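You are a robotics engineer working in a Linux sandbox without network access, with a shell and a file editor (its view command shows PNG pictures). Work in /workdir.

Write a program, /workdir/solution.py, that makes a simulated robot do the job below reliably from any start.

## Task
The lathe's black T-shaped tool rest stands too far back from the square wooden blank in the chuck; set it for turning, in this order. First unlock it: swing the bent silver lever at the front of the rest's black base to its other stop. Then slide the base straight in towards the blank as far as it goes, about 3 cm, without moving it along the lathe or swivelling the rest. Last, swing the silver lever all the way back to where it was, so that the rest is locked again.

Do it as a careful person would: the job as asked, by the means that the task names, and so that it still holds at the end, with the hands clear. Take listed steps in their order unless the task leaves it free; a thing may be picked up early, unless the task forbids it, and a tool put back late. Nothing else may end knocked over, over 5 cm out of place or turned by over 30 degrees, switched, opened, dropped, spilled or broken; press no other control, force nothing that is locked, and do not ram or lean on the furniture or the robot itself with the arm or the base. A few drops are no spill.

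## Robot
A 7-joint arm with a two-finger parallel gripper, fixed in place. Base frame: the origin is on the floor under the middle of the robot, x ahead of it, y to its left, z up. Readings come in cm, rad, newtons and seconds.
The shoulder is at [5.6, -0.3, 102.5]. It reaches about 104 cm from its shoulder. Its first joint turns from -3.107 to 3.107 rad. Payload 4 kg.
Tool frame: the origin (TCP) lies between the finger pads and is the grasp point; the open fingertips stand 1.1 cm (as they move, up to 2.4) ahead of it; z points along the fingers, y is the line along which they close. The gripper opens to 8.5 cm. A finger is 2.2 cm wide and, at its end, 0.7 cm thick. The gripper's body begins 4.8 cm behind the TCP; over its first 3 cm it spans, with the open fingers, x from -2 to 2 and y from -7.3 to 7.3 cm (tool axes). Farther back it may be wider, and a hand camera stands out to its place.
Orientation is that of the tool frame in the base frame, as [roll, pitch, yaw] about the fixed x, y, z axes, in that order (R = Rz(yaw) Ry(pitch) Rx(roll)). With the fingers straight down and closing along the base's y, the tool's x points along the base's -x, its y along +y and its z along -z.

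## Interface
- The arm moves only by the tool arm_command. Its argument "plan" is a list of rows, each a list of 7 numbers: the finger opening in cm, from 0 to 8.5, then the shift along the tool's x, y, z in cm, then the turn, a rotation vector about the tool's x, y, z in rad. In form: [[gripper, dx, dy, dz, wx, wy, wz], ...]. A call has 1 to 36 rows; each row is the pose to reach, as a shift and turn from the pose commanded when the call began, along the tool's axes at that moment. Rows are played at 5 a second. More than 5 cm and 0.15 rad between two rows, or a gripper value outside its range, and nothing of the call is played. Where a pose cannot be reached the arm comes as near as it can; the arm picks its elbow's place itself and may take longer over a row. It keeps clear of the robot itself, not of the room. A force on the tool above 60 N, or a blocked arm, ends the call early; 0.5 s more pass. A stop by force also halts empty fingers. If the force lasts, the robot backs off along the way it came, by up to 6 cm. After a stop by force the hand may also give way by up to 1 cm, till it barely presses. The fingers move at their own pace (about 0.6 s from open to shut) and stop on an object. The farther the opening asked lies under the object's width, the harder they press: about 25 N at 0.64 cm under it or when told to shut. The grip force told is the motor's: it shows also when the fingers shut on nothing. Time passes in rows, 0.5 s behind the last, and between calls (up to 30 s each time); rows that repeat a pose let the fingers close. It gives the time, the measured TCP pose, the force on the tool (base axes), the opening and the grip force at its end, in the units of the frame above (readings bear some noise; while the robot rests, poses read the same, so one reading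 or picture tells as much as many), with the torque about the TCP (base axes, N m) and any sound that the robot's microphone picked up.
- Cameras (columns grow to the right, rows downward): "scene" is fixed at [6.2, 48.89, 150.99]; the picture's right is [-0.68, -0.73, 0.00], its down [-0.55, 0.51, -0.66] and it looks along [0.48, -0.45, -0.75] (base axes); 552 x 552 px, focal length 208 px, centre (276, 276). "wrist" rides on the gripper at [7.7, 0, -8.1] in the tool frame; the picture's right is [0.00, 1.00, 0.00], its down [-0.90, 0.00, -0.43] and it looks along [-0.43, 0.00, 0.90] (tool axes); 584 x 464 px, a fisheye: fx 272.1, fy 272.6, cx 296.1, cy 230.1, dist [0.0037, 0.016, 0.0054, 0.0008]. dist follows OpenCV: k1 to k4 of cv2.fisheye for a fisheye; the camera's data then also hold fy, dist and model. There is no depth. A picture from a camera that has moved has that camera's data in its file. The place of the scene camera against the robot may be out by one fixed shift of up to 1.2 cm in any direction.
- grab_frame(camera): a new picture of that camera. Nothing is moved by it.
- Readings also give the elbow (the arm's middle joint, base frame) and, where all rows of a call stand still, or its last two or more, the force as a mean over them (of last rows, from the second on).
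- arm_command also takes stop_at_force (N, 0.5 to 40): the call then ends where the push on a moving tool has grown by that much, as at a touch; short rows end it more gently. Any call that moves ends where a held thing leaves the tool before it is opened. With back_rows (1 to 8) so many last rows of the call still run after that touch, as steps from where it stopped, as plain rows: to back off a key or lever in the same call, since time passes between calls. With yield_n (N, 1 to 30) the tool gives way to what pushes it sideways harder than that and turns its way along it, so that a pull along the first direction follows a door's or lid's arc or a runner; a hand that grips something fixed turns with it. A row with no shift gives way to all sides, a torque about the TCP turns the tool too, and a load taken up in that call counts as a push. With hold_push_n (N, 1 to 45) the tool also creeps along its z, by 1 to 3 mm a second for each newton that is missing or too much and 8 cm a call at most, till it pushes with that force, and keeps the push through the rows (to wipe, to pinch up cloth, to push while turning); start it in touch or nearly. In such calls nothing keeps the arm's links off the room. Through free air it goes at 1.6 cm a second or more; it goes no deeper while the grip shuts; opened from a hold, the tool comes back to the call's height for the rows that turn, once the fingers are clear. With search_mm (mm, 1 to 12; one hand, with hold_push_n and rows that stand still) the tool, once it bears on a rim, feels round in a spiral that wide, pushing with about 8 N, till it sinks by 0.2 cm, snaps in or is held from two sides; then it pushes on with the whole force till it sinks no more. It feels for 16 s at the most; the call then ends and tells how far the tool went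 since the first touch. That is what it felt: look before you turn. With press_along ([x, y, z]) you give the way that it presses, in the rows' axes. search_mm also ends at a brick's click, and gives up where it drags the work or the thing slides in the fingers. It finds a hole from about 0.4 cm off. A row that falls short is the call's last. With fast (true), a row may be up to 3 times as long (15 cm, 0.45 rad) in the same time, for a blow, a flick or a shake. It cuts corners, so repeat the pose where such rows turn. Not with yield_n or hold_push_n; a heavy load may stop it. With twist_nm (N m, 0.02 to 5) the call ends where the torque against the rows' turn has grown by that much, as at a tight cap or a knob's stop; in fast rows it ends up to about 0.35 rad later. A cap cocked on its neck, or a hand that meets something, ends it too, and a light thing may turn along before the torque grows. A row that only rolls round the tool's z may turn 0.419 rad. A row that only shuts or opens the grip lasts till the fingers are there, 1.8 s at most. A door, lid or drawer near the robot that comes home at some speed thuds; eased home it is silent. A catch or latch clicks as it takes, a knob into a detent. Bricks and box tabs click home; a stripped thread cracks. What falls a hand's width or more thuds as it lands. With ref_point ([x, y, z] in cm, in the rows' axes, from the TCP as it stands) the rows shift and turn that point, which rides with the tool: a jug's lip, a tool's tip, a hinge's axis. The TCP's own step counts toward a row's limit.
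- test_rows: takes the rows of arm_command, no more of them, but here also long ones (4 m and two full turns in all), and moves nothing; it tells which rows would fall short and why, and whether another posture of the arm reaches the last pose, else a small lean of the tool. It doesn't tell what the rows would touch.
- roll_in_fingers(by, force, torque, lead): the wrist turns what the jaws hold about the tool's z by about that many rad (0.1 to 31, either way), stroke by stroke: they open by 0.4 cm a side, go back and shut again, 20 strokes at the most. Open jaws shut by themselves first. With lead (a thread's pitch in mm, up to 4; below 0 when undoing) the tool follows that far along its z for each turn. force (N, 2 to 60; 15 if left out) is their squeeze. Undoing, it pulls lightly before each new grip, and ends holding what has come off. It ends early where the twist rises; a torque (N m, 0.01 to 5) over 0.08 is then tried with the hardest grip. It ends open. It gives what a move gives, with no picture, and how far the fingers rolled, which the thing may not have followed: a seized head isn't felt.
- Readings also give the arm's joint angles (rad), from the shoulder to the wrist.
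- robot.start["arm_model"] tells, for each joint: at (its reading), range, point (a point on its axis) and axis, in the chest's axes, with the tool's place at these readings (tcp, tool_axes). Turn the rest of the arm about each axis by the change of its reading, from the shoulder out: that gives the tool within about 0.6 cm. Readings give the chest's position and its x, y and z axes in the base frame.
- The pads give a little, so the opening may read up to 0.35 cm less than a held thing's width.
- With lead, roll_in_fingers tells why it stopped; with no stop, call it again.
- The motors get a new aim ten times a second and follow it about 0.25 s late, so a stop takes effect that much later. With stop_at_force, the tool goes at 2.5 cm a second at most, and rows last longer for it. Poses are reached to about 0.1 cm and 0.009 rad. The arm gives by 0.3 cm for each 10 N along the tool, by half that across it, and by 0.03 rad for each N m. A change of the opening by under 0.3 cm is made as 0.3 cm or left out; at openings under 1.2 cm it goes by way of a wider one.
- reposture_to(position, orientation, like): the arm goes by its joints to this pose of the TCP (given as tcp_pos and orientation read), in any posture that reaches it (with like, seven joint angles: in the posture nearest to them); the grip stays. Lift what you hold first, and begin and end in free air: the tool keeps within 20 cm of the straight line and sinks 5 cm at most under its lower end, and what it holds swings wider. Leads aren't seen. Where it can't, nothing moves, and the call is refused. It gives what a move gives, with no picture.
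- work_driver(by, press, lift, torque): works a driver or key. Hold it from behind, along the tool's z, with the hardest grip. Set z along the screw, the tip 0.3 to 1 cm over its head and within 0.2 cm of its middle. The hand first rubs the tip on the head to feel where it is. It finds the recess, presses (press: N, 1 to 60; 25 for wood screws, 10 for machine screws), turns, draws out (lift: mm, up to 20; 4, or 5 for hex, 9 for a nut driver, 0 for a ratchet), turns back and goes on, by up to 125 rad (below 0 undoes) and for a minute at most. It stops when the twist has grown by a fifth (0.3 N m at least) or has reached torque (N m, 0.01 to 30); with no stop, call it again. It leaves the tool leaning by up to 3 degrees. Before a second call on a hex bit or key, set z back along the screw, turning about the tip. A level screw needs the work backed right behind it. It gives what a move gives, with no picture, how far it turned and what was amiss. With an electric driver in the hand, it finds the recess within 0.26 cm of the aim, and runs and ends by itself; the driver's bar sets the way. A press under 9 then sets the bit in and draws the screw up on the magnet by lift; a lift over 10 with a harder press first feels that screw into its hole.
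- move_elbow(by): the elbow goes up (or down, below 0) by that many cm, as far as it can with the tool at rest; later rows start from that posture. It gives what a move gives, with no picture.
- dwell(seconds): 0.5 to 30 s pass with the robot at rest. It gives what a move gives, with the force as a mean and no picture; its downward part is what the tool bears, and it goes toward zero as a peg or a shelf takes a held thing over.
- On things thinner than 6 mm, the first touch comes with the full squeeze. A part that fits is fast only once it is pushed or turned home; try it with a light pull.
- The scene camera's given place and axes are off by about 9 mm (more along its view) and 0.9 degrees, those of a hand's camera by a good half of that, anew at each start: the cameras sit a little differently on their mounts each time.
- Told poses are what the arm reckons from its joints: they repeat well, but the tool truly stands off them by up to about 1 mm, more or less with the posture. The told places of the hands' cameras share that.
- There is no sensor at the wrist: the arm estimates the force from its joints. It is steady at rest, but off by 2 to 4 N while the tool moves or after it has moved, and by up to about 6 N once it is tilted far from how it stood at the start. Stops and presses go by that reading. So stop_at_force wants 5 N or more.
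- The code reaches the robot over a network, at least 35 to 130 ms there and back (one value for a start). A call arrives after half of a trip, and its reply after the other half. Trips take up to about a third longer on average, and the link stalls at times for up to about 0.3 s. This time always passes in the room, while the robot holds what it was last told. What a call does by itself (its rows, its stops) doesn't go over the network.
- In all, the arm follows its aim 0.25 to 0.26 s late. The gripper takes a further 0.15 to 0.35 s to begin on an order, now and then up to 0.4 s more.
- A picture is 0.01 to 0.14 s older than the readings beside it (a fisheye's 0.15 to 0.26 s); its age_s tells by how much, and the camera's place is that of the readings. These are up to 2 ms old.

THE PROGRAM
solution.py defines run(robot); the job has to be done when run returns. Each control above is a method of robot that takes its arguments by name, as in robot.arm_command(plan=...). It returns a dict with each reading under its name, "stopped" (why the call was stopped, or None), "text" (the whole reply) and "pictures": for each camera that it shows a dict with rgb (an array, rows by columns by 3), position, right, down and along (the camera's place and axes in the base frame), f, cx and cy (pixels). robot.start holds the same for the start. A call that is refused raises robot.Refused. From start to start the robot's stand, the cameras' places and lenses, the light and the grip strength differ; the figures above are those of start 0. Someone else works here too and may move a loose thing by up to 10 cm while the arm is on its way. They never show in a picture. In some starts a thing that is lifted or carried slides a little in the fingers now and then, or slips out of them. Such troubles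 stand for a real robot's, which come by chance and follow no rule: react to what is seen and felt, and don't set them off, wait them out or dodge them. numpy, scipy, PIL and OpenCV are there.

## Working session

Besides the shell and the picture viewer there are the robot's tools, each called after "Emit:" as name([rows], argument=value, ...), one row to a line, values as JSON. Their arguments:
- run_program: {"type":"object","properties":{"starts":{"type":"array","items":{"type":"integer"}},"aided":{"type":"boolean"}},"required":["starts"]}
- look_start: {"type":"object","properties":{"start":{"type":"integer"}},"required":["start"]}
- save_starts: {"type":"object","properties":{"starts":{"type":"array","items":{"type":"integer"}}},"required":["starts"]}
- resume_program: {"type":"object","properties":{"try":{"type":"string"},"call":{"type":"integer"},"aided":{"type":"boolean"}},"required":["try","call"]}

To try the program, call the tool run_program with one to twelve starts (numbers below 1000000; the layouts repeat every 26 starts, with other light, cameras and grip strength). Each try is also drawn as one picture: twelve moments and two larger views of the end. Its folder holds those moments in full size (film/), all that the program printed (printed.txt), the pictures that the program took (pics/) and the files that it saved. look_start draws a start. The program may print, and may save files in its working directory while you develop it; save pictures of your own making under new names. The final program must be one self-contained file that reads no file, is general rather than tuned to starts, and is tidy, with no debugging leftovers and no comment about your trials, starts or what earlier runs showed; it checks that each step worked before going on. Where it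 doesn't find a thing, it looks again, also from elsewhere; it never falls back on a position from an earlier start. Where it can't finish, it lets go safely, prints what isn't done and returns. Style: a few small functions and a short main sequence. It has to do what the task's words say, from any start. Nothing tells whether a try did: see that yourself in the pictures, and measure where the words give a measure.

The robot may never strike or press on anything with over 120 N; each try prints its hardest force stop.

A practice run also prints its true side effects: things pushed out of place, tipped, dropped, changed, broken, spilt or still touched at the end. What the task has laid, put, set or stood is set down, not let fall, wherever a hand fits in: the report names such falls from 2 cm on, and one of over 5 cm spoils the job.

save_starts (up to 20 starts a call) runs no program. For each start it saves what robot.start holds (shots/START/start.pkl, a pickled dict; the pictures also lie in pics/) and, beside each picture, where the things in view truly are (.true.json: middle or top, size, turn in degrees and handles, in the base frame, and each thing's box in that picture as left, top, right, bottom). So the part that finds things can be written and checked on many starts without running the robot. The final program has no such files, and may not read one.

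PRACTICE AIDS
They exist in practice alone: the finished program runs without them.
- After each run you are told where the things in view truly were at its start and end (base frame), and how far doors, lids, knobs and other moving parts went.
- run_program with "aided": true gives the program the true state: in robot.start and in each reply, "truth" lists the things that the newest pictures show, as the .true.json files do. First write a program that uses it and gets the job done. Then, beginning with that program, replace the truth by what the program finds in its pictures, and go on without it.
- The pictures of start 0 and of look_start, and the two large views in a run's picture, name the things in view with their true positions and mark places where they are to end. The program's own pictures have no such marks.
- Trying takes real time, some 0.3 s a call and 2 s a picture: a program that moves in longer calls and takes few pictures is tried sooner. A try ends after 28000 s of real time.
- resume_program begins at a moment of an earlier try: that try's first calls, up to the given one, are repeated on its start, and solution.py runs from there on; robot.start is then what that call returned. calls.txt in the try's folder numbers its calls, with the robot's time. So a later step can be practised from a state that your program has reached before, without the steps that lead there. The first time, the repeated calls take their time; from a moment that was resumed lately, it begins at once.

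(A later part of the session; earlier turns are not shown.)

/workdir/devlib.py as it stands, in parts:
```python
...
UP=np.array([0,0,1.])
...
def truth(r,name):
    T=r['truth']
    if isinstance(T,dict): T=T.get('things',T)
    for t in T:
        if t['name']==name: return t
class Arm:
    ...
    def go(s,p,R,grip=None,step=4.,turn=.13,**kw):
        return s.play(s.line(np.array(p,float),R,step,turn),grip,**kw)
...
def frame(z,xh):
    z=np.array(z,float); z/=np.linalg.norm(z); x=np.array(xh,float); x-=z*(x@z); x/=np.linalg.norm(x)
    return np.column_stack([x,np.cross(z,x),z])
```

Emit:
run_program(starts=[1], aided=true)

```text
start 1: the program ran to its end; ended at 17 s after 11 calls; force stops 0; side effects: none; picture: runs/004_start1/film.png
truly, at the start (base frame, cm): tool rest base lever middle [62.4, -11.1, 100.0], turned to -0.0 degrees (shut 0.0, open 60.0); tool rest base middle [69.8, -9.1, 102.9], slid to 3.0 (shut 0.0, open 3.0); tool rest middle [67.1, -9.6, 110.4], turned to -0.0 degrees (shut -60.0, open 60.0); tool rest post lever middle [65.7, -12.4, 106.0], turned to 0.0 degrees (shut 0.0, open 70.0); tool rest post middle [66.6, -8.9, 104.7], slid to -0.0 (shut 0.0, open 2.2); clump of shavings on the lathe bed by the headstoc middle [71.8, 5.0, 101.8], turned -90.0 degrees; clump of shavings on the lathe bed under the blank middle [72.1, -1.9, 101.3], turned -90.0 degrees; walnut blank middle [75.0, -5.6, 113.0], turned -90.0 degrees; chuck scroll ring middle [75.0, 5.9, 113.0], turned to 0.0 degrees (shut 0.0, open 150.0); belt tension lever middle [67.2, 8.7, 92.2], turned to -0.0 degrees (shut 0.0, open 80.0); clump of shavings on the lathe bed by the tailstoc middle [71.9, -14.1, 101.4], turned -90.0 degrees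; spindle handwheel middle [75.0, 14.1, 113.0], turned to 0.0 degrees (shut 0.0, open 360.0); clump of shavings before the tool rest middle [64.5, -6.2, 86.8], turned -90.0 degrees; clump of shavings on the rear way of the lathe bed middle [78.3, 1.9, 101.1], turned -90.0 degrees
truly, at the end (base frame, cm): tool rest base lever middle [62.4, -11.1, 100.0], turned to -0.0 degrees (shut 0.0, open 60.0); tool rest base middle [69.8, -9.1, 102.9], slid to 3.0 (shut 0.0, open 3.0); tool rest middle [67.1, -9.6, 110.4], turned to -0.0 degrees (shut -60.0, open 60.0); tool rest post lever middle [65.7, -12.4, 106.0], turned to 0.0 degrees (shut 0.0, open 70.0); tool rest post middle [66.6, -8.9, 104.7], slid to -0.0 (shut 0.0, open 2.2); walnut blank middle [75.0, -5.6, 113.0], turned -90.0 degrees; second chuck jaw middle [72.3, 3.3, 113.5], slid to 0.0 (shut 0.0, open 0.3); clump of shavings on the lathe bed by the tailstoc middle [71.9, -14.1, 101.4], turned -90.0 degrees; live centre middle [75.0, -15.8, 113.0], turned to -0.0 degrees (shut 0.0, open 360.0); clump of shavings on the lathe bed under the blank middle [72.1, -1.9, 101.3], turned -90.0 degrees; tailstock quill middle [75.0, -20.7, 113.0], slid to -0.0 (shut 0.0, open 4.0); third chuck jaw middle [74.5, 3.3, 110.3], slid to 0.0 (shut 0.0, open 0.3); first chuck jaw middle [75.5, 3.3, 115.7], slid to 0.0 (shut 0.0, open 0.3); clump of shavings on the lathe bed by the headstoc middle [71.8, 5.0, 101.8], turned -90.0 degrees; chuck scroll ring middle [75.0, 5.9, 113.0], turned to 0.0 degrees (shut 0.0, open 150.0); tailstock middle [75.5, -23.4, 106.8], slid to 0.0 (shut 0.0, open 20.0)
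truly, parts that move: tool rest base lever turns from 0 (shut) to 60 (open) degrees: -0 at the start, -0 to -0 on the way, -0 at the end; tool rest base slides from 0 (shut) to 30 (open) mm: 30 at the start, 30 to 30 on the way, 30 at the end; tool rest turns from -60 (shut) to 60 (open) degrees: -0 at the start, -0 to -0 on the way, -0 at the end; tool rest post lever turns from 0 (shut) to 70 (open) degrees: 0 at the start, 0 to 0 on the way, 0 at the end; tool rest post slides from 0 (shut) to 22 (open) mm: -0 at the start, -0 to -0 on the way, -0 at the end; chuck scroll ring turns from 0 (shut) to 150 (open) degrees: 0 at the start, 0 to 0 on the way, 0 at the end; belt tension lever turns from 0 (shut) to 80 (open) degrees: -0 at the start, -0 to -0 on the way, -0 at the end; spindle handwheel turns from 0 (shut) to 360 (open) degrees: 0 at the start, 0 to 0 on the way, 0 at the end
rn about the tool's z of: [1.745, -5.585] | chest position: [0.01, 0.02, 102.47] | chest axes: [[1.0, 0.0, 0.0], [0.0, 1.0, 0.0], [0.0, 0.0, 1.0]]
dict_keys(['stopped', 'text', 'taken', 'truth', 'pictures']) dict_keys(['wrist'])
   > t: 9.7 | tcp_pos: [49.0, -9.27, 106.83] | orientation: [3.142, -1.171, 0.002] | ft_force: [-4.4, 5.8, 1.6] | ft_torque: [-0.1, 0.13, -0.79] | grip_width: 8.53 | grasp_force: 0.0 | joint angles: [-1.457, 1.176, -2.147, 2.527, 2.035, 1.201, -1.435] | elbow: [8.9, -38.51, 119.2] | out of reach, approached as far as the arm can: row 1 (row 1: joint 4 at its end (1 is at the shoulder); short by 3.4 cm and 0.087 rad) | joints allow a turn about the tool's z of: [1.745, -5.585] | chest position: [0.01, 0.02, 102.47] | chest axes: [[1.0, 0.0, 0.0], [0.0, 1.0, 0.0], [0.0, 0.0, 1.0]]
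dict_keys(['stopped', 'text', 'taken', 'truth', 'pictures']) dict_keys(['wrist'])
   > t: 11.8 | tcp_pos: [49.2, -13.21, 107.79] | orientation: [-2.965, -1.016, 0.283] | ft_force: [-3.4, 4.4, 2.0] | ft_torque: [-0.35, 0.1, -0.71] | grip_width: 8.53 | grasp_force: 0.1 | joint angles: [-1.56, 1.477, -2.262, 2.044, 1.269, 1.105, -0.26] | elbow: [4.9, -41.9, 107.0] | joints allow a turn about the tool's z of: [4.887, -3.491] | chest position: [0.01, 0.02, 102.47] | chest axes: [[1.0, 0.0, 0.0], [0.0, 1.0, 0.0], [0.0, 0.0, 1.0]]
dict_keys(['stopped', 'text', 'taken', 'truth', 'pictures']) dict_keys(['wrist'])
   > t: 14.4 | tcp_pos: [49.19, -3.27, 107.83] | orientation: [2.96, -1.02, -0.271] | ft_force: [-4.8, 2.2, 1.4] | ft_torque: [-0.06, -0.07, 0.09] | grip_width: 8.53 | grasp_force: 0.0 | joint angles: [-1.018, 0.367, -1.738, 2.309, 1.604, 1.204, -1.984] | elbow: [12.51, -13.01, 142.0] | joints allow a turn about the tool's z of: [1.047, -4.887] | chest position: [0.01, 0.02, 102.47] | chest axes: [[1.0, 0.0, 0.0], [0.0, 1.0, 0.0], [0.0, 0.0, 1.0]]
dict_keys(['stopped', 'text', 'taken', 'truth', 'pictures']) dict_keys(['wrist'])
   > t: 16.4 | tcp_pos: [50.48, -9.26, 113.66] | orientation: [-3.14, -0.562, 0.004] | ft_force: [-1.9, 3.1, 0.9] | ft_torque: [-0.31, -0.11, -0.2] | grip_width: 8.53 | grasp_force: 0.0 | joint angles: [-1.243, 0.918, -2.18, 1.737, 1.182, 1.536, -0.785] | elbow: [15.2, -31.8, 128.5] | joints allow a turn about the tool's z of: [3.491, -4.014] | chest position: [0.01, 0.02, 102.47] | chest axes: [[1.0, -0.0001, 0.0], [0.0001, 1.0, 0.0], [0.0, 0.0, 1.0]]
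dict_keys(['stopped', 'text', 'taken', 'truth', 'pictures']) dict_keys(['wrist'])
```

```bash
cd /workdir; ls -R runs/004_start1; cat runs/004_start1/calls.txt; head -c 9000 runs/004_start1/printed.txt | tail -c 5500
```

```text
runs/004_start1:
calls.txt
film
film.png
pics
printed.txt
solution.py

runs/004_start1/film:
00_0s.png
01_0s.png
02_6s.png
03_6s.png
04_6s.png
05_6s.png
06_12s.png
07_12s.png
08_12s.png
09_12s.png
10_17s.png
11_17s.png

runs/004_start1/pics:
000_scene.json
000_scene.png
000_wrist.json
000_wrist.png
004_wrist.json
004_wrist.png
006_wrist.json
006_wrist.png
009_wrist.json
009_wrist.png
011_wrist.json
011_wrist.png
013_wrist.json
013_wrist.png
1 6.5 s reposture_to
2 8.3 s arm_command
3 8.4 s grab_frame
4 9.7 s arm_command
5 9.9 s grab_frame
6 11.8 s arm_command
7 11.9 s grab_frame
8 14.4 s arm_command
9 14.5 s grab_frame
10 16.4 s arm_command
11 16.5 s grab_frame
.6, 110.4], 'handles': [[67.3, -14.0, 112.0]], 'moves': 'turns', 'axis': [0.0, 0.0, 1.0], 'pivot': [66.6, -8.9, 108.0], 'now': -0.0, 'shut_open': [-60.0, 60.0]}, {'name': 'tool rest post lever', 'centre': [65.7, -12.4, 106.0], 'handles': [[63.9, -12.7, 106.4]], 'moves': 'turns', 'axis': [0.0, -1.0, 0.0], 'pivot': [66.8, -11.4, 105.8], 'now': 0.0, 'shut_open': [0.0, 70.0]}, {'name': 'tool rest post', 'centre': [66.6, -8.9, 104.7], 'handles': [[66.6, -8.9, 108.0]], 'moves': 'slides', 'axis': [0.0, 0.0, 1.0], 'now': -0.0, 'shut_open': [0.0, 2.2]}, {'name': 'clump of shavings on the lathe bed by the headstoc', 'centre': [71.8, 5.0, 101.8], 'size': [5.9, 2.5, 2.1], 'yaw': -90.0, 'tilt': 0, 'foot_top_z': [100.8, 102.9]}, {'name': 'clump of shavings on the lathe bed under the blank', 'centre': [72.1, -1.9, 101.3], 'size': [5.5, 3.0, 1.0], 'yaw': -90.0, 'tilt': 0, 'foot_top_z': [100.8, 101.8]}, {'name':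 'walnut blank', 'centre': [75.0, -5.6, 113.0], 'size': [17.4, 4.0, 4.0], 'yaw': -90.0, 'tilt': 11, 'foot_top_z': [110.7, 115.3]}, {'name': 'chuck scroll ring', 'centre': [75.0, 5.9, 113.0], 'handles': [[75.0, 5.9, 113.0]], 'moves': 'turns', 'axis': [0.0, -1.0, 0.0], 'pivot': [75.0, 6.0, 113.0], 'now': 0.0, 'shut_open': [0.0, 150.0]}, {'name': 'belt tension lever', 'centre': [67.2, 8.7, 92.2], 'handles': [[66.6, 11.5, 92.0]], 'moves': 'turns', 'axis': [1.0, 0.0, 0.0], 'pivot': [68.4, 7.0, 92.4], 'now': -0.0, 'shut_open': [0.0, 80.0]}, {'name': 'clump of shavings on the lathe bed by the tailstoc', 'centre': [71.9, -14.1, 101.4], 'size': [3.9, 3.2, 1.2], 'yaw': -90.0, 'tilt': 0, 'foot_top_z': [100.8, 102.0]}, {'name': 'spindle handwheel', 'centre': [75.0, 14.1, 113.0], 'handles': [[75.0, 21.6, 113.0]], 'moves': 'turns', 'axis': [0.0, -1.0, 0.0], 'pivot': [75.0, 10.0, 113.0], 'now': 0.0, 'shut_open': [0.0, 360.0]}, {'name': 'clump of shavings before the tool rest', 'centre': [64.5, -6.2, 86.8], 'size': [12.3, 4.2, 1.5], 'yaw': -90.0, 'tilt': 0, 'foot_top_z': [86.0, 87.5]}, {'name': 'clump of shavings on the rear way of the lathe bed', 'centre': [78.3, 1.9, 101.1], 'size': [5.0, 2.5, 0.7], 'yaw': -90.0, 'tilt': 0, 'foot_top_z': [100.8, 101.5]}]
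   > t: 6.5 | tcp_pos: [45.52, -9.07, 113.54] | orientation: [3.14, -0.958, -0.002] | ft_force: [-4.3, 4.0, 0.2] | ft_torque: [-0.14, -0.38, -0.51] | grip_width: 8.53 | grasp_force: 0.0 | joint angles: [-1.087, 1.257, -2.695, 2.231, 1.539, 1.92, -1.18] | elbow: [22.99, -36.21, 115.8] | chest position: [0.01, 0.02, 102.47] | chest axes: [[1.0, 0.0, 0.0], [0.0, 1.0, 0.0], [0.0, 0.0, 1.0]]
   > t: 8.3 | tcp_pos: [48.74, -9.2, 106.97] | orientation: [3.142, -1.171, 0.002] | ft_force: [-4.4, 4.6, 1.8] | ft_torque: [-0.08, 0.05, -0.65] | grip_width: 8.53 | grasp_force: 0.1 | joint angles: [-1.351, 1.283, -2.262, 2.531, 1.977, 1.396, -1.365] | elbow: [13.2, -39.6, 114.89] | out of reach, approached as far as the arm can: row 3 (row 3: joint 4 at its end (1 is at the shoulder); short by 1.7 cm and 0.052 rad) | joints allow a turn about the tool's z of: [1.745, -5.585] | chest position: [0.01, 0.02, 102.47] | chest axes: [[1.0, 0.0, 0.0], [0.0, 1.0, 0.0], [0.0, 0.0, 1.0]]
dict_keys(['stopped', 'text', 'taken', 'truth', 'pictures']) dict_keys(['wrist'])
   > t: 9.7 | tcp_pos: [49.0, -9.27, 106.83] | orientation: [3.142, -1.171, 0.002] | ft_force: [-4.4, 5.8, 1.6] | ft_torque: [-0.1, 0.13, -0.79] | grip_width: 8.53 | grasp_force: 0.0 | joint angles: [-1.457, 1.176, -2.147, 2.527, 2.035, 1.201, -1.435] | elbow: [8.9, -38.51, 119.2] | out of reach, approached as far as the arm can: row 1 (row 1: joint 4 at its end (1 is at the shoulder); short by 3.4 cm and 0.087 rad) | joints allow a turn about the tool's z of: [1.745, -5.585] | chest position: [0.01, 0.02, 102.47] | chest axes: [[1.0, 0.0, 0.0], [0.0, 1.0, 0.0], [0.0, 0.0, 1.0]]
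dict_keys(['stopped', 'text', 'taken', 'truth', 'pictures']) dict_keys(['wrist'])
   > t: 11.8 | tcp_pos: [49.2, -13.21, 107.79] | orientation: [-2.965, -1.016, 0.283] | ft_force: [-3.4, 4.4, 2.0] | ft_torque: [-0.35, 0.1, -0.71] | grip_width: 8.53 | grasp_force: 0.1 | joint angles: [-1.56, 1.477, -2.262, 2.044, 1.269, 1.105, -0.26] | elbow: [4.9, -41.9, 107.0] | joints allow a turn about the tool's z of: [4.887, -3.491] | chest position: [0.01, 0.02, 102.47] | chest axes: [[1.0, 0.0, 0.0], [0.0, 1.0, 0.0], [0.0, 0.0, 1.0]]
dict_keys(['stopped', 'text', 'taken', 'truth', 'pictures']) dict_keys(['wrist'])
   > t: 14.4 | tcp_pos: [49.19, -3.27, 107.83] | orientation: [2.96, -1.02, -0.271] | ft_force: [-4.8, 2.2, 1.4] | ft_torque: [-0.06, -0.07, 0.09] | grip_width: 8.53 | grasp_force: 0.0 | joint angles: [-1.018, 0.367, -1.738, 2.309, 1.604, 1.204, -1.984] | elbow: [12.51, -13.01, 142.0] | joints allow a turn about the tool's z of: [1.047, -4.887] | chest position: [0.01, 0.02, 102.47] | chest axes: [[1.0, 0.0, 0.0], [0.0, 1.0, 0.0], [0.0, 0.0, 1.0]]
dict_keys(['stopped', 'text', 'taken', 'truth', 'pictures']) dict_keys(['wrist'])
   > t: 16.4 | tcp_pos: [50.48, -9.26, 113.66] | orientation: [-3.14, -0.562, 0.004] | ft_force: [-1.9, 3.1, 0.9] | ft_torque: [-0.31, -0.11, -0.2] | grip_width: 8.53 | grasp_force: 0.0 | joint angles: [-1.243, 0.918, -2.18, 1.737, 1.182, 1.536, -0.785] | elbow: [15.2, -31.8, 128.5] | joints allow a turn about the tool's z of: [3.491, -4.014] | chest position: [0.01, 0.02, 102.47] | chest axes: [[1.0, -0.0001, 0.0], [0.0001, 1.0, 0.0], [0.0, 0.0, 1.0]]
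dict_keys(['stopped', 'text', 'taken', 'truth', 'pictures']) dict_keys(['wrist'])
```

View /workdir/runs/004_start1/film.png

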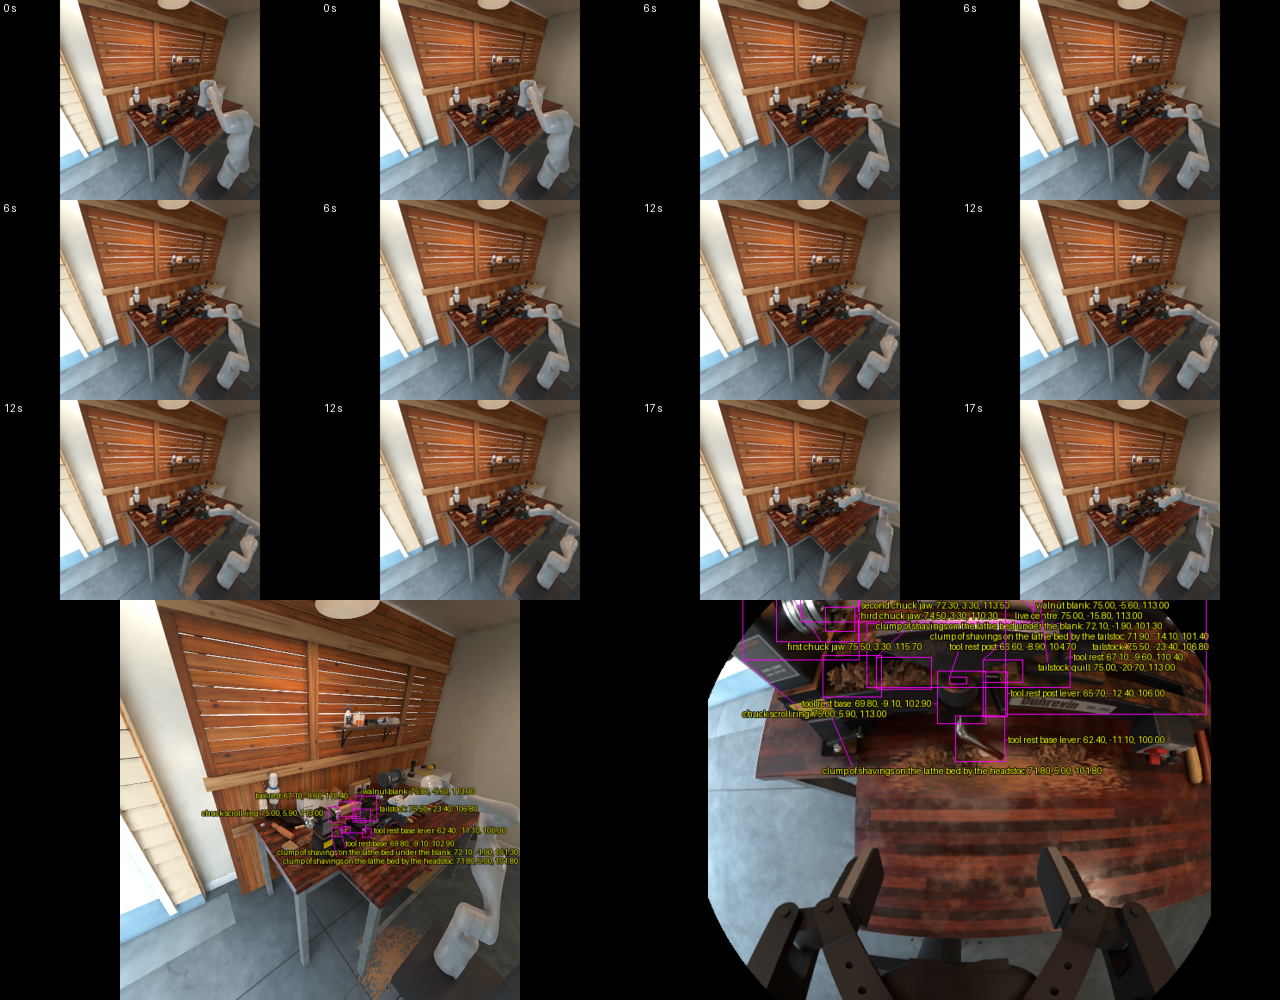

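```bash
cd /workdir; python3 -c "
import cv2,numpy as np
L=[cv2.imread(f'runs/004_start1/pics/{n}_wrist.png') for n in('004','009','011','013')]
m=np.vstack([np.hstack(L[:2]),np.hstack(L[2:])])
m=(255*(m/255.)**.7).astype(np.uint8)
cv2.imwrite('v.png',cv2.resize(m,None,fx=1.5,fy=1.5,interpolation=cv2.INTER_CUBIC))"
```

```text
(no output)
```

View /workdir/v.png

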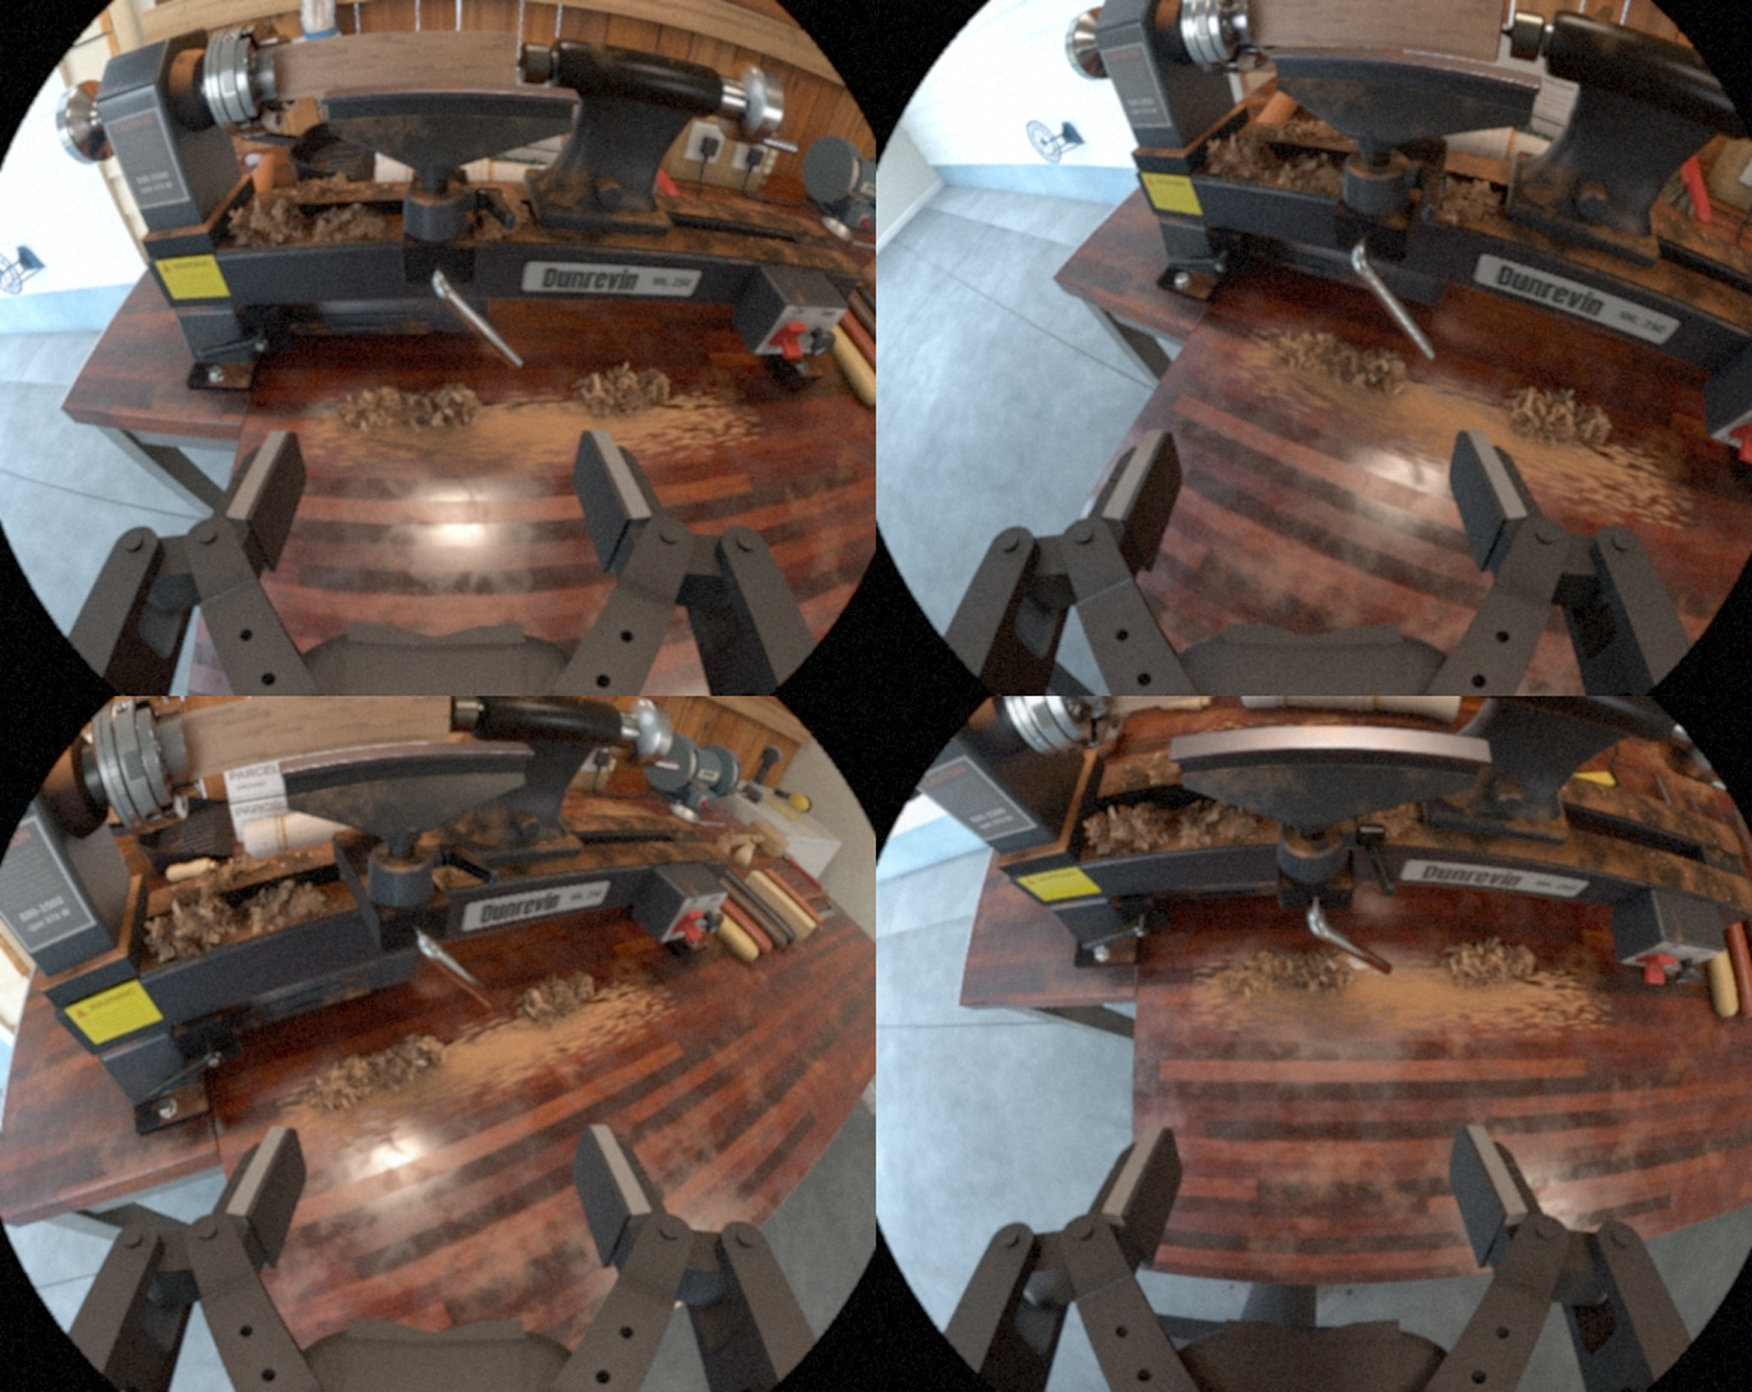

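```bash
cd /workdir; sed -i "s/print('   >',r\['text'\].replace('\\\\n',' | ')\[:700\])/say(r)/" devlib.py
cat >> devlib.py <<'E'
def say(r):
    ex=[l for l in r['text'].split('\n') if not l.startswith(('t:','tcp_pos','orientation','ft_','grip_w','grasp_f','joint angles','elbow','chest','joints allow'))]
    s=''
    if 'truth' in r:
        for n in('tool rest base lever','tool rest base'):
            t=truth(r,n)
            if t: s+=f" {n[10:]}={t['now']}"
    print('  >',r['t'],r['tcp_pos'],'F',r['ft_force'],'T',r['ft_torque'],'g',r['grip_width'],r['grasp_force'],'q',np.round(r['joint angles'],1).tolist(),'el',np.round(r['elbow']).tolist(),r['stopped'],ex,s,list(r.get('pictures',{})))
E
grep -n "say(r)" devlib.py
cat > e2.py <<'E'
def run(robot):
    a=Arm(robot)
    L=truth(robot.start,'tool rest base lever')
    P=np.array(L['pivot']); u=-np.array(L['axis']); u/=np.linalg.norm(u); v=np.cross(UP,u)
    def tool(pitch,yaw=0,top=-1):
        d=Rot.from_rotvec(UP*np.radians(yaw)).apply(u)
        z=d*np.cos(np.radians(pitch))-UP*np.sin(np.radians(pitch))
        return frame(z,top*(UP+d*.2))
    def look():
        r=robot.grab_frame(camera='wrist')
        print('look',[(t['name'],t.get('now')) for t in r['truth'] if 'tool rest' in t['name']])
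    for k,(pitch,yaw,off) in enumerate([(55,0,(-20,0,14)),(45,0,(-12,0,6)),(40,25,(-9,-7,3)),(40,-25,(-9,4,3)),(35,0,(-7,-3,0))]):
        a.go(P+u*off[0]+v*off[1]+UP*off[2],tool(pitch,yaw)); look()
    al=np.radians(25)
    def at(phi,back=0,rad=6.0):
        A=np.radians(phi+39.5); r=-np.sin(A)*v-np.cos(A)*UP; t=-np.cos(A)*v+np.sin(A)*UP
        z=np.cos(al)*u-np.sin(al)*t
        return P-1.5*u+rad*r-z*(back+.5), frame(z,r)
    a.go(*at(0,4),grip=4); look()
    a.go(*at(0,0),step=1,stop_at_force=10); look()
    a.go(*at(0,0),grip=2.0); look()
    for phi in range(5,80,5):
        r=a.go(*at(phi),stop_at_force=25); 
        f=np.array(r['ft_force']); print(phi,'tool force',np.round(a.R.T@f,1))
        if phi%15==0: look()
        if r['stopped']: break
    look()
E
cat devlib.py e2.py > solution.py
```

```text
25:            say(r)
34:        s.last=r; s.p,s.R=pose(r); say(r); return r
38:def say(r):
```

Emit:
run_program(starts=[0], aided=true)

```text
start 0: the program ran to its end; ended at 31 s after 37 calls; force stops 0; side effects: banjo lever is still touched; picture: runs/005_start0/film.png
truly, at the start (base frame, cm): tool rest base lever middle [57.4, -11.1, 100.0], turned to -0.0 degrees (shut 0.0, open 60.0); tool rest base middle [64.8, -9.1, 102.9], slid to 3.0 (shut 0.0, open 3.0); tool rest post lever middle [60.7, -12.4, 106.0], turned to 0.0 degrees (shut 0.0, open 70.0); lathe switch middle [58.7, -40.9, 96.5], turned to -16.0 degrees (shut -16.0, open 16.0); tool rest middle [62.1, -9.6, 110.4], turned to -0.0 degrees (shut -60.0, open 60.0); speed dial middle [58.2, -45.6, 96.7], turned to 0.0 degrees (shut 0.0, open 270.0)
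truly, at the end (base frame, cm): tool rest base lever middle [57.5, -12.4, 103.0], turned to 60.0 degrees (shut 0.0, open 60.0); tool rest base middle [64.9, -9.2, 102.9], slid to 2.87 (shut 0.0, open 3.0); tool rest post lever middle [60.8, -12.5, 106.0], turned to 0.1 degrees (shut 0.0, open 70.0); tool rest middle [62.2, -9.7, 110.4], turned to -0.0 degrees (shut -60.0, open 60.0); clump of shavings on the lathe bed by the tailstoc middle [66.9, -14.1, 101.4], turned -90.0 degrees; live centre middle [70.0, -15.8, 113.0], turned to -0.0 degrees (shut 0.0, open 360.0); tailstock middle [70.5, -23.4, 106.8], slid to 0.0 (shut 0.0, open 20.0); tailstock quill middle [70.0, -20.7, 113.0], slid to -0.0 (shut 0.0, open 4.0); walnut blank middle [70.0, -5.6, 113.0], turned -90.0 degrees; clump of shavings before the tool rest middle [59.5, -6.2, 86.8], turned -90.0 degrees; clump of shavings before the tailstock middle [60.8, -27.2, 86.9], turned -90.0 degrees; clump of shavings on the lathe bed by the headstoc middle [66.8, 5.0, 101.8], turned -90.0 degrees; second chuck jaw middle [67.3, 3.3, 113.5], slid to 0.0 (shut 0.0, open 0.3); third chuck jaw middle [69.5, 3.3, 110.3], slid to 0.0 (shut 0.0, open 0.3); tailstock screw handwheel middle [69.9, -34.0, 112.9], turned to -0.0 degrees (shut 0.0, open 360.0); clump of shavings on the rear way of the lathe bed middle [73.3, 1.9, 101.1], turned -90.0 degrees
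truly, parts that move: tool rest base lever turns from 0 (shut) to 60 (open) degrees: -0 at the start, -0 to 60 on the way, 60 at the end; tool rest base slides from 0 (shut) to 30 (open) mm: 30 at the start, 28.7 to 30 on the way, 28.7 at the end; tool rest post lever turns from 0 (shut) to 70 (open) degrees: 0 at the start, 0 to 0.1 on the way, 0.1 at the end; lathe switch turns from -16 (shut) to 16 (open) degrees: -16 at the start, -16 to -16 on the way, -16 at the end; tool rest turns from -60 (shut) to 60 (open) degrees: -0 at the start, -0 to -0 on the way, -0 at the end; speed dial turns from 0 (shut) to 270 (open) degrees: 0 at the start, 0 to 0 on the way, 0 at the end; second chuck jaw slides from 0 (shut) to 3 (open) mm: 0 at the start, 0 to 0 on the way, 0 at the end; third chuck jaw slides from 0 (shut) to 3 (open) mm: 0 at the start, 0 to 0 on the way, 0 at the end
one []  base lever=30.3 base=3.0 []
35 tool force [-3.8  1.1 -1.5]
  > 25.5 [56.02, -15.18, 102.01] F [-3.1, 4.4, -0.2] T [-0.13, 0.5, -0.17] g 2.07 2.9 q [-2.7, -0.9, -1.4, 2.2, -1.9, 1.5, -0.1] el [35.0, 15.0, 128.0] None []  base lever=35.2 base=2.99 []
40 tool force [-4.3  2.2 -2.4]
  > 26.3 [56.04, -15.35, 102.46] F [-2.5, 3.8, 0.1] T [-0.03, 0.79, -0.22] g 2.07 3.2 q [-2.6, -0.9, -1.3, 2.2, -1.9, 1.5, -0.1] el [35.0, 17.0, 128.0] None []  base lever=39.6 base=2.98 []
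45 tool force [-3.8  1.3 -2.2]
look [('tool rest base lever', 39.6), ('tool rest base', 2.98), ('tool rest post lever', 0.1), ('tool rest', -0.0), ('clump of shavings before the tool rest', None)]
  > 27.2 [56.12, -15.55, 103.02] F [-3.1, 3.0, -0.7] T [-0.12, 0.55, -0.15] g 2.07 2.9 q [-2.6, -0.9, -1.3, 2.2, -1.9, 1.5, -0.1] el [35.0, 18.0, 127.0] None []  base lever=45.0 base=2.97 []
50 tool force [-3.   2.  -2.5]
  > 27.9 [56.2, -15.59, 103.47] F [-1.2, 3.4, -0.9] T [-0.13, 0.59, -0.17] g 2.07 2.8 q [-2.6, -1.0, -1.3, 2.2, -1.9, 1.5, -0.0] el [35.0, 19.0, 126.0] None []  base lever=48.9 base=2.95 []
55 tool force [-3.5  1.1 -0.8]
  > 28.8 [56.27, -15.67, 104.0] F [-1.2, 0.6, -1.6] T [-0.07, 0.41, -0.07] g 2.07 2.0 q [-2.5, -1.0, -1.2, 2.2, -1.8, 1.4, -0.0] el [35.0, 21.0, 126.0] None []  base lever=53.8 base=2.94 []
60 tool force [-0.9  1.8 -0.5]
look [('tool rest base lever', 53.9), ('tool rest base', 2.93), ('tool rest post lever', 0.1), ('tool rest', -0.0), ('clump of shavings before the tool rest', None)]
  > 29.7 [56.36, -15.66, 104.54] F [-3.0, 2.6, -0.9] T [-0.06, 0.57, -0.25] g 2.07 2.4 q [-2.5, -1.0, -1.2, 2.2, -1.8, 1.4, 0.0] el [34.0, 22.0, 125.0] None []  base lever=58.8 base=2.92 []
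65 tool force [-2.7  1.5 -2.6]
  > 30.4 [56.48, -15.61, 104.77] F [-3.9, 1.8, -5.8] T [-0.05, 0.51, -0.05] g 2.18 4.5 q [-2.5, -1.0, -1.1, 2.2, -1.8, 1.4, 0.0] el [34.0, 23.0, 123.0] None []  base lever=60.0 base=2.89 []
70 tool force [-3.6  6.1 -1.5]
  > 31.2 [56.55, -15.48, 104.86] F [-3.3, 2.1, -10.6] T [0.08, 0.64, -0.34] g 2.24 7.0 q [-2.5, -1.1, -1.1, 2.2, -1.8, 1.4, 0.1] el [34.0, 24.0, 122.0] None []  base lever=60.0 base=2.87 []
75 tool force [-6.3  9.3  0.7]
look [('tool rest base lever', 60.0), ('tool rest base', 2.87), ('tool rest post lever', 0.1), ('tool rest', -0.0), ('clump of shavings before the tool rest', None)]
look [('tool rest base lever', 60.0), ('tool rest base', 2.87), ('tool rest post lever', 0.1), ('tool rest', -0.0), ('clump of shavings before the tool rest', None)]
```

```bash
cd /workdir; cut -c1-260 runs/005_start0/printed.txt | head -34; ls runs/005_start0/pics | grep png | tr '\n' ' '; cat > mv.py <<'E'
import cv2,numpy as np,sys,glob
fs=sys.argv[3:]; n=int(sys.argv[1]); sc=float(sys.argv[2])
L=[cv2.imread(f) for f in fs]
L=[cv2.putText(x,f[-22:],(5,14),0,.4,(0,255,255)) for x,f in zip(L,fs)]
while len(L)%n: L.append(L[0]*0)
m=np.vstack([np.hstack(L[i:i+n]) for i in range(0,len(L),n)])
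m=(255*(m/255.)**.8).astype(np.uint8)
cv2.imwrite('v.png',cv2.resize(m,None,fx=sc,fy=sc,interpolation=cv2.INTER_CUBIC if sc>1 else cv2.INTER_AREA))
E
python3 mv.py 3 1 $(ls runs/005_start0/pics/*wrist.png | sed -n '2,9p;14p')
```

```text
  > 2.2 [38.47, -9.06, 116.58] F [0.9, -0.3, 1.3] T [0.04, 0.16, 0.05] g 8.53 0.0 q [-0.5, -0.3, 0.0, 1.9, -0.3, 1.1, -2.5] el [-6.0, 7.0, 142.0] None []  base lever=-0.0 base=3.0 []
look [('tool rest base lever', -0.0), ('tool rest base', 3.0), ('tool rest', -0.0), ('tool rest post lever', 0.0), ('tool rest post', -0.0)]
  > 3.6 [46.49, -9.06, 108.6] F [1.5, 0.1, 2.2] T [0.03, 0.45, 0.02] g 8.53 0.0 q [-0.4, -0.2, 0.1, 2.2, -0.7, 0.5, -2.2] el [-1.0, 2.0, 144.0] None []  base lever=-0.0 base=3.0 []
look [('tool rest base lever', -0.0), ('tool rest base', 3.0), ('tool rest post lever', 0.0), ('tool rest post', -0.0), ('tool rest', -0.0), ('clump of shavings before the tool rest', None)]
  > 5.4 [49.5, -16.1, 105.5] F [2.2, 0.6, 1.4] T [-0.16, 0.62, -0.07] g 8.53 0.1 q [-0.4, 0.2, 0.5, 2.0, -1.1, 1.1, -1.1] el [14.0, -4.0, 143.0] None []  base lever=-0.0 base=3.0 []
look [('tool rest base lever', -0.0), ('tool rest base', 3.0), ('tool rest post lever', 0.0), ('tool rest post', -0.0), ('tool rest', -0.0), ('clump of shavings before the tool rest', None)]
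  > 8.9 [49.44, -5.08, 105.52] F [1.3, -0.2, 3.8] T [0.27, 0.45, -0.09] g 8.53 0.1 q [-1.5, -0.4, -1.2, 2.3, -0.6, 0.2, -2.9] el [3.0, 17.0, 141.0] None []  base lever=-0.0 base=3.0 []
look [('tool rest base lever', -0.0), ('tool rest base', 3.0), ('tool rest post', -0.0), ('tool rest post lever', 0.0), ('tool rest', -0.0), ('clump of shavings before the tool rest', None)]
  > 13.5 [51.51, -12.09, 102.54] F [0.4, 0.1, 2.3] T [-0.04, 0.39, -0.19] g 8.53 0.0 q [-2.6, -0.7, -1.4, 2.3, -1.7, 1.4, -1.1] el [29.0, 16.0, 134.0] None []  base lever=-0.0 base=3.0 []
look [('tool rest base lever', -0.0), ('tool rest base', 3.0), ('tool rest post lever', 0.0), ('tool rest post', -0.0), ('tool rest', -0.0), ('clump of shavings before the tool rest', None)]
  > 15.4 [52.42, -13.43, 100.45] F [2.2, 1.3, 3.4] T [-0.28, 0.65, -0.24] g 4.08 0.1 q [-3.1, -1.0, -1.6, 2.4, -1.9, 2.0, -0.4] el [41.0, 4.0, 126.0] None ['out of reach, approached as far as the arm can: row 5 (row 5: joint 1, 6 at its end (1 is at the should
look [('tool rest base lever', -0.0), ('tool rest base', 3.0), ('tool rest post lever', 0.0), ('tool rest post', -0.0), ('tool rest', -0.0), ('clump of shavings before the tool rest', None)]
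  > 17.6 [56.07, -12.61, 99.03] F [1.2, 0.8, 4.1] T [-0.22, 0.62, -0.12] g 4.08 0.1 q [-3.0, -0.9, -1.8, 2.3, -2.0, 1.9, -0.4] el [39.0, 6.0, 128.0] None []  base lever=-0.0 base=3.0 []
look [('tool rest base lever', -0.0), ('tool rest base', 3.0), ('tool rest post lever', 0.0), ('tool rest post', -0.0), ('tool rest', -0.0), ('clump of shavings before the tool rest', None)]
  > 18.8 [56.05, -12.62, 99.04] F [1.1, 0.8, 4.2] T [-0.22, 0.64, -0.12] g 1.97 0.1 q [-3.0, -0.9, -1.8, 2.3, -2.0, 1.9, -0.4] el [39.0, 6.0, 128.0] None ['mean force: [1.18, 0.86, 4.13]']  base lever=-0.0 base=3.0 []
look [('tool rest base lever', -0.0), ('tool rest base', 3.0), ('tool rest post lever', 0.0), ('tool rest post', -0.0), ('tool rest', -0.0), ('clump of shavings before the tool rest', None)]
  > 19.7 [56.1, -12.98, 99.19] F [0.7, 4.0, 1.7] T [-0.14, 0.76, -0.26] g 2.04 1.2 q [-3.0, -0.9, -1.8, 2.3, -2.0, 1.8, -0.3] el [38.0, 6.0, 129.0] None []  base lever=0.2 base=3.0 []
5 tool force [-4.   1.2  1.3]
  > 20.5 [56.04, -13.29, 99.46] F [0.7, 5.3, 1.1] T [-0.18, 0.62, -0.14] g 2.07 2.5 q [-2.9, -0.9, -1.7, 2.3, -2.0, 1.7, -0.3] el [38.0, 7.0, 129.0] None []  base lever=3.6 base=3.0 []
10 tool force [-4.7  2.1  1.7]
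  > 21.2 [55.98, -13.74, 99.81] F [-0.4, 4.0, -1.3] T [-0.14, 0.43, -0.13] g 2.07 2.1 q [-2.9, -0.9, -1.6, 2.3, -2.0, 1.7, -0.3] el [37.0, 9.0, 130.0] None []  base lever=9.2 base=3.0 []
15 tool force [-2.5  3.2  1.1]
look [('tool rest base lever', 9.2), ('tool rest base', 3.0), ('tool rest post lever', 0.0), ('tool rest', -0.0), ('clump of shavings before the tool rest', None)]
  > 22.1 [55.95, -14.13, 100.26] F [1.9, 3.5, -0.1] T [-0.14, 0.62, -0.04] g 2.04 2.1 q [-2.9, -0.9, -1.6, 2.3, -2.0, 1.7, -0.2] el [37.0, 10.0, 129.0] None []  base lever=15.8 base=3.0 []
20 tool force [-3.   0.9  2.5]
  > 23.1 [55.94, -14.44, 100.63] F [1.2, 3.3, 0.8] T [-0.14, 0.72, 0.01] g 2.04 1.9 q [-2.8, -0.9, -1.5, 2.3, -1.9, 1.6, -0.2] el [36.0, 11.0, 129.0] None []  base lever=20.4 base=3.0 []
25 tool force [-3.3  0.1  1.4]
  > 23.8 [55.95, -14.7, 101.08] F [-1.0, 4.7, -1.0] T [-0.15, 0.53, -0.26] g 2.07 2.8 q [-2.8, -0.9, -1.5, 2.3, -1.9, 1.6, -0.2] el [36.0, 12.0, 129.0] None []  base lever=25.3 base=3.0 []
30 tool force [-4.1  2.8  0.2]
look [('tool rest base lever', 25.3), ('tool rest base', 3.0), ('tool rest post lever', 0.0), ('tool rest', -0.0), ('clump of shavings before the tool rest', None)]
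  > 24.8 [55.99, -14.92, 101.55] F [-1.8, 3.8, 0.7] T [0.02, 0.76, -0.03] g 2.07 2.7 q [-2.7, -0.9, -1.4, 2.2, -1.9, 1.6, -0.2] el [36.0, 14.0, 129.0] None []  base lever=30.3 base=3.0 []
35 tool force [-3.8  1.1 -1.5]
  > 25.5 [56.02, -15.18, 102.01] F [-3.1, 4.4, -0.2] T [-0.13, 0.5, -0.17] g 2.07 2.9 q [-2.7, -0.9, -1.4, 2.2, -1.9, 1.5, -0.1] el [35.0, 15.0, 128.0] None []  base lever=35.2 base=2.99 []
40 tool force [-4.3  2.2 -2.4]
000_scene.png 000_wrist.png 002_wrist.png 004_wrist.png 007_wrist.png 009_wrist.png 012_wrist.png 014_wrist.png 016_wrist.png 019_wrist.png 023_wrist.png 027_wrist.png 032_wrist.png 036_wrist.png 041_wrist.png 042_wrist.png 
```

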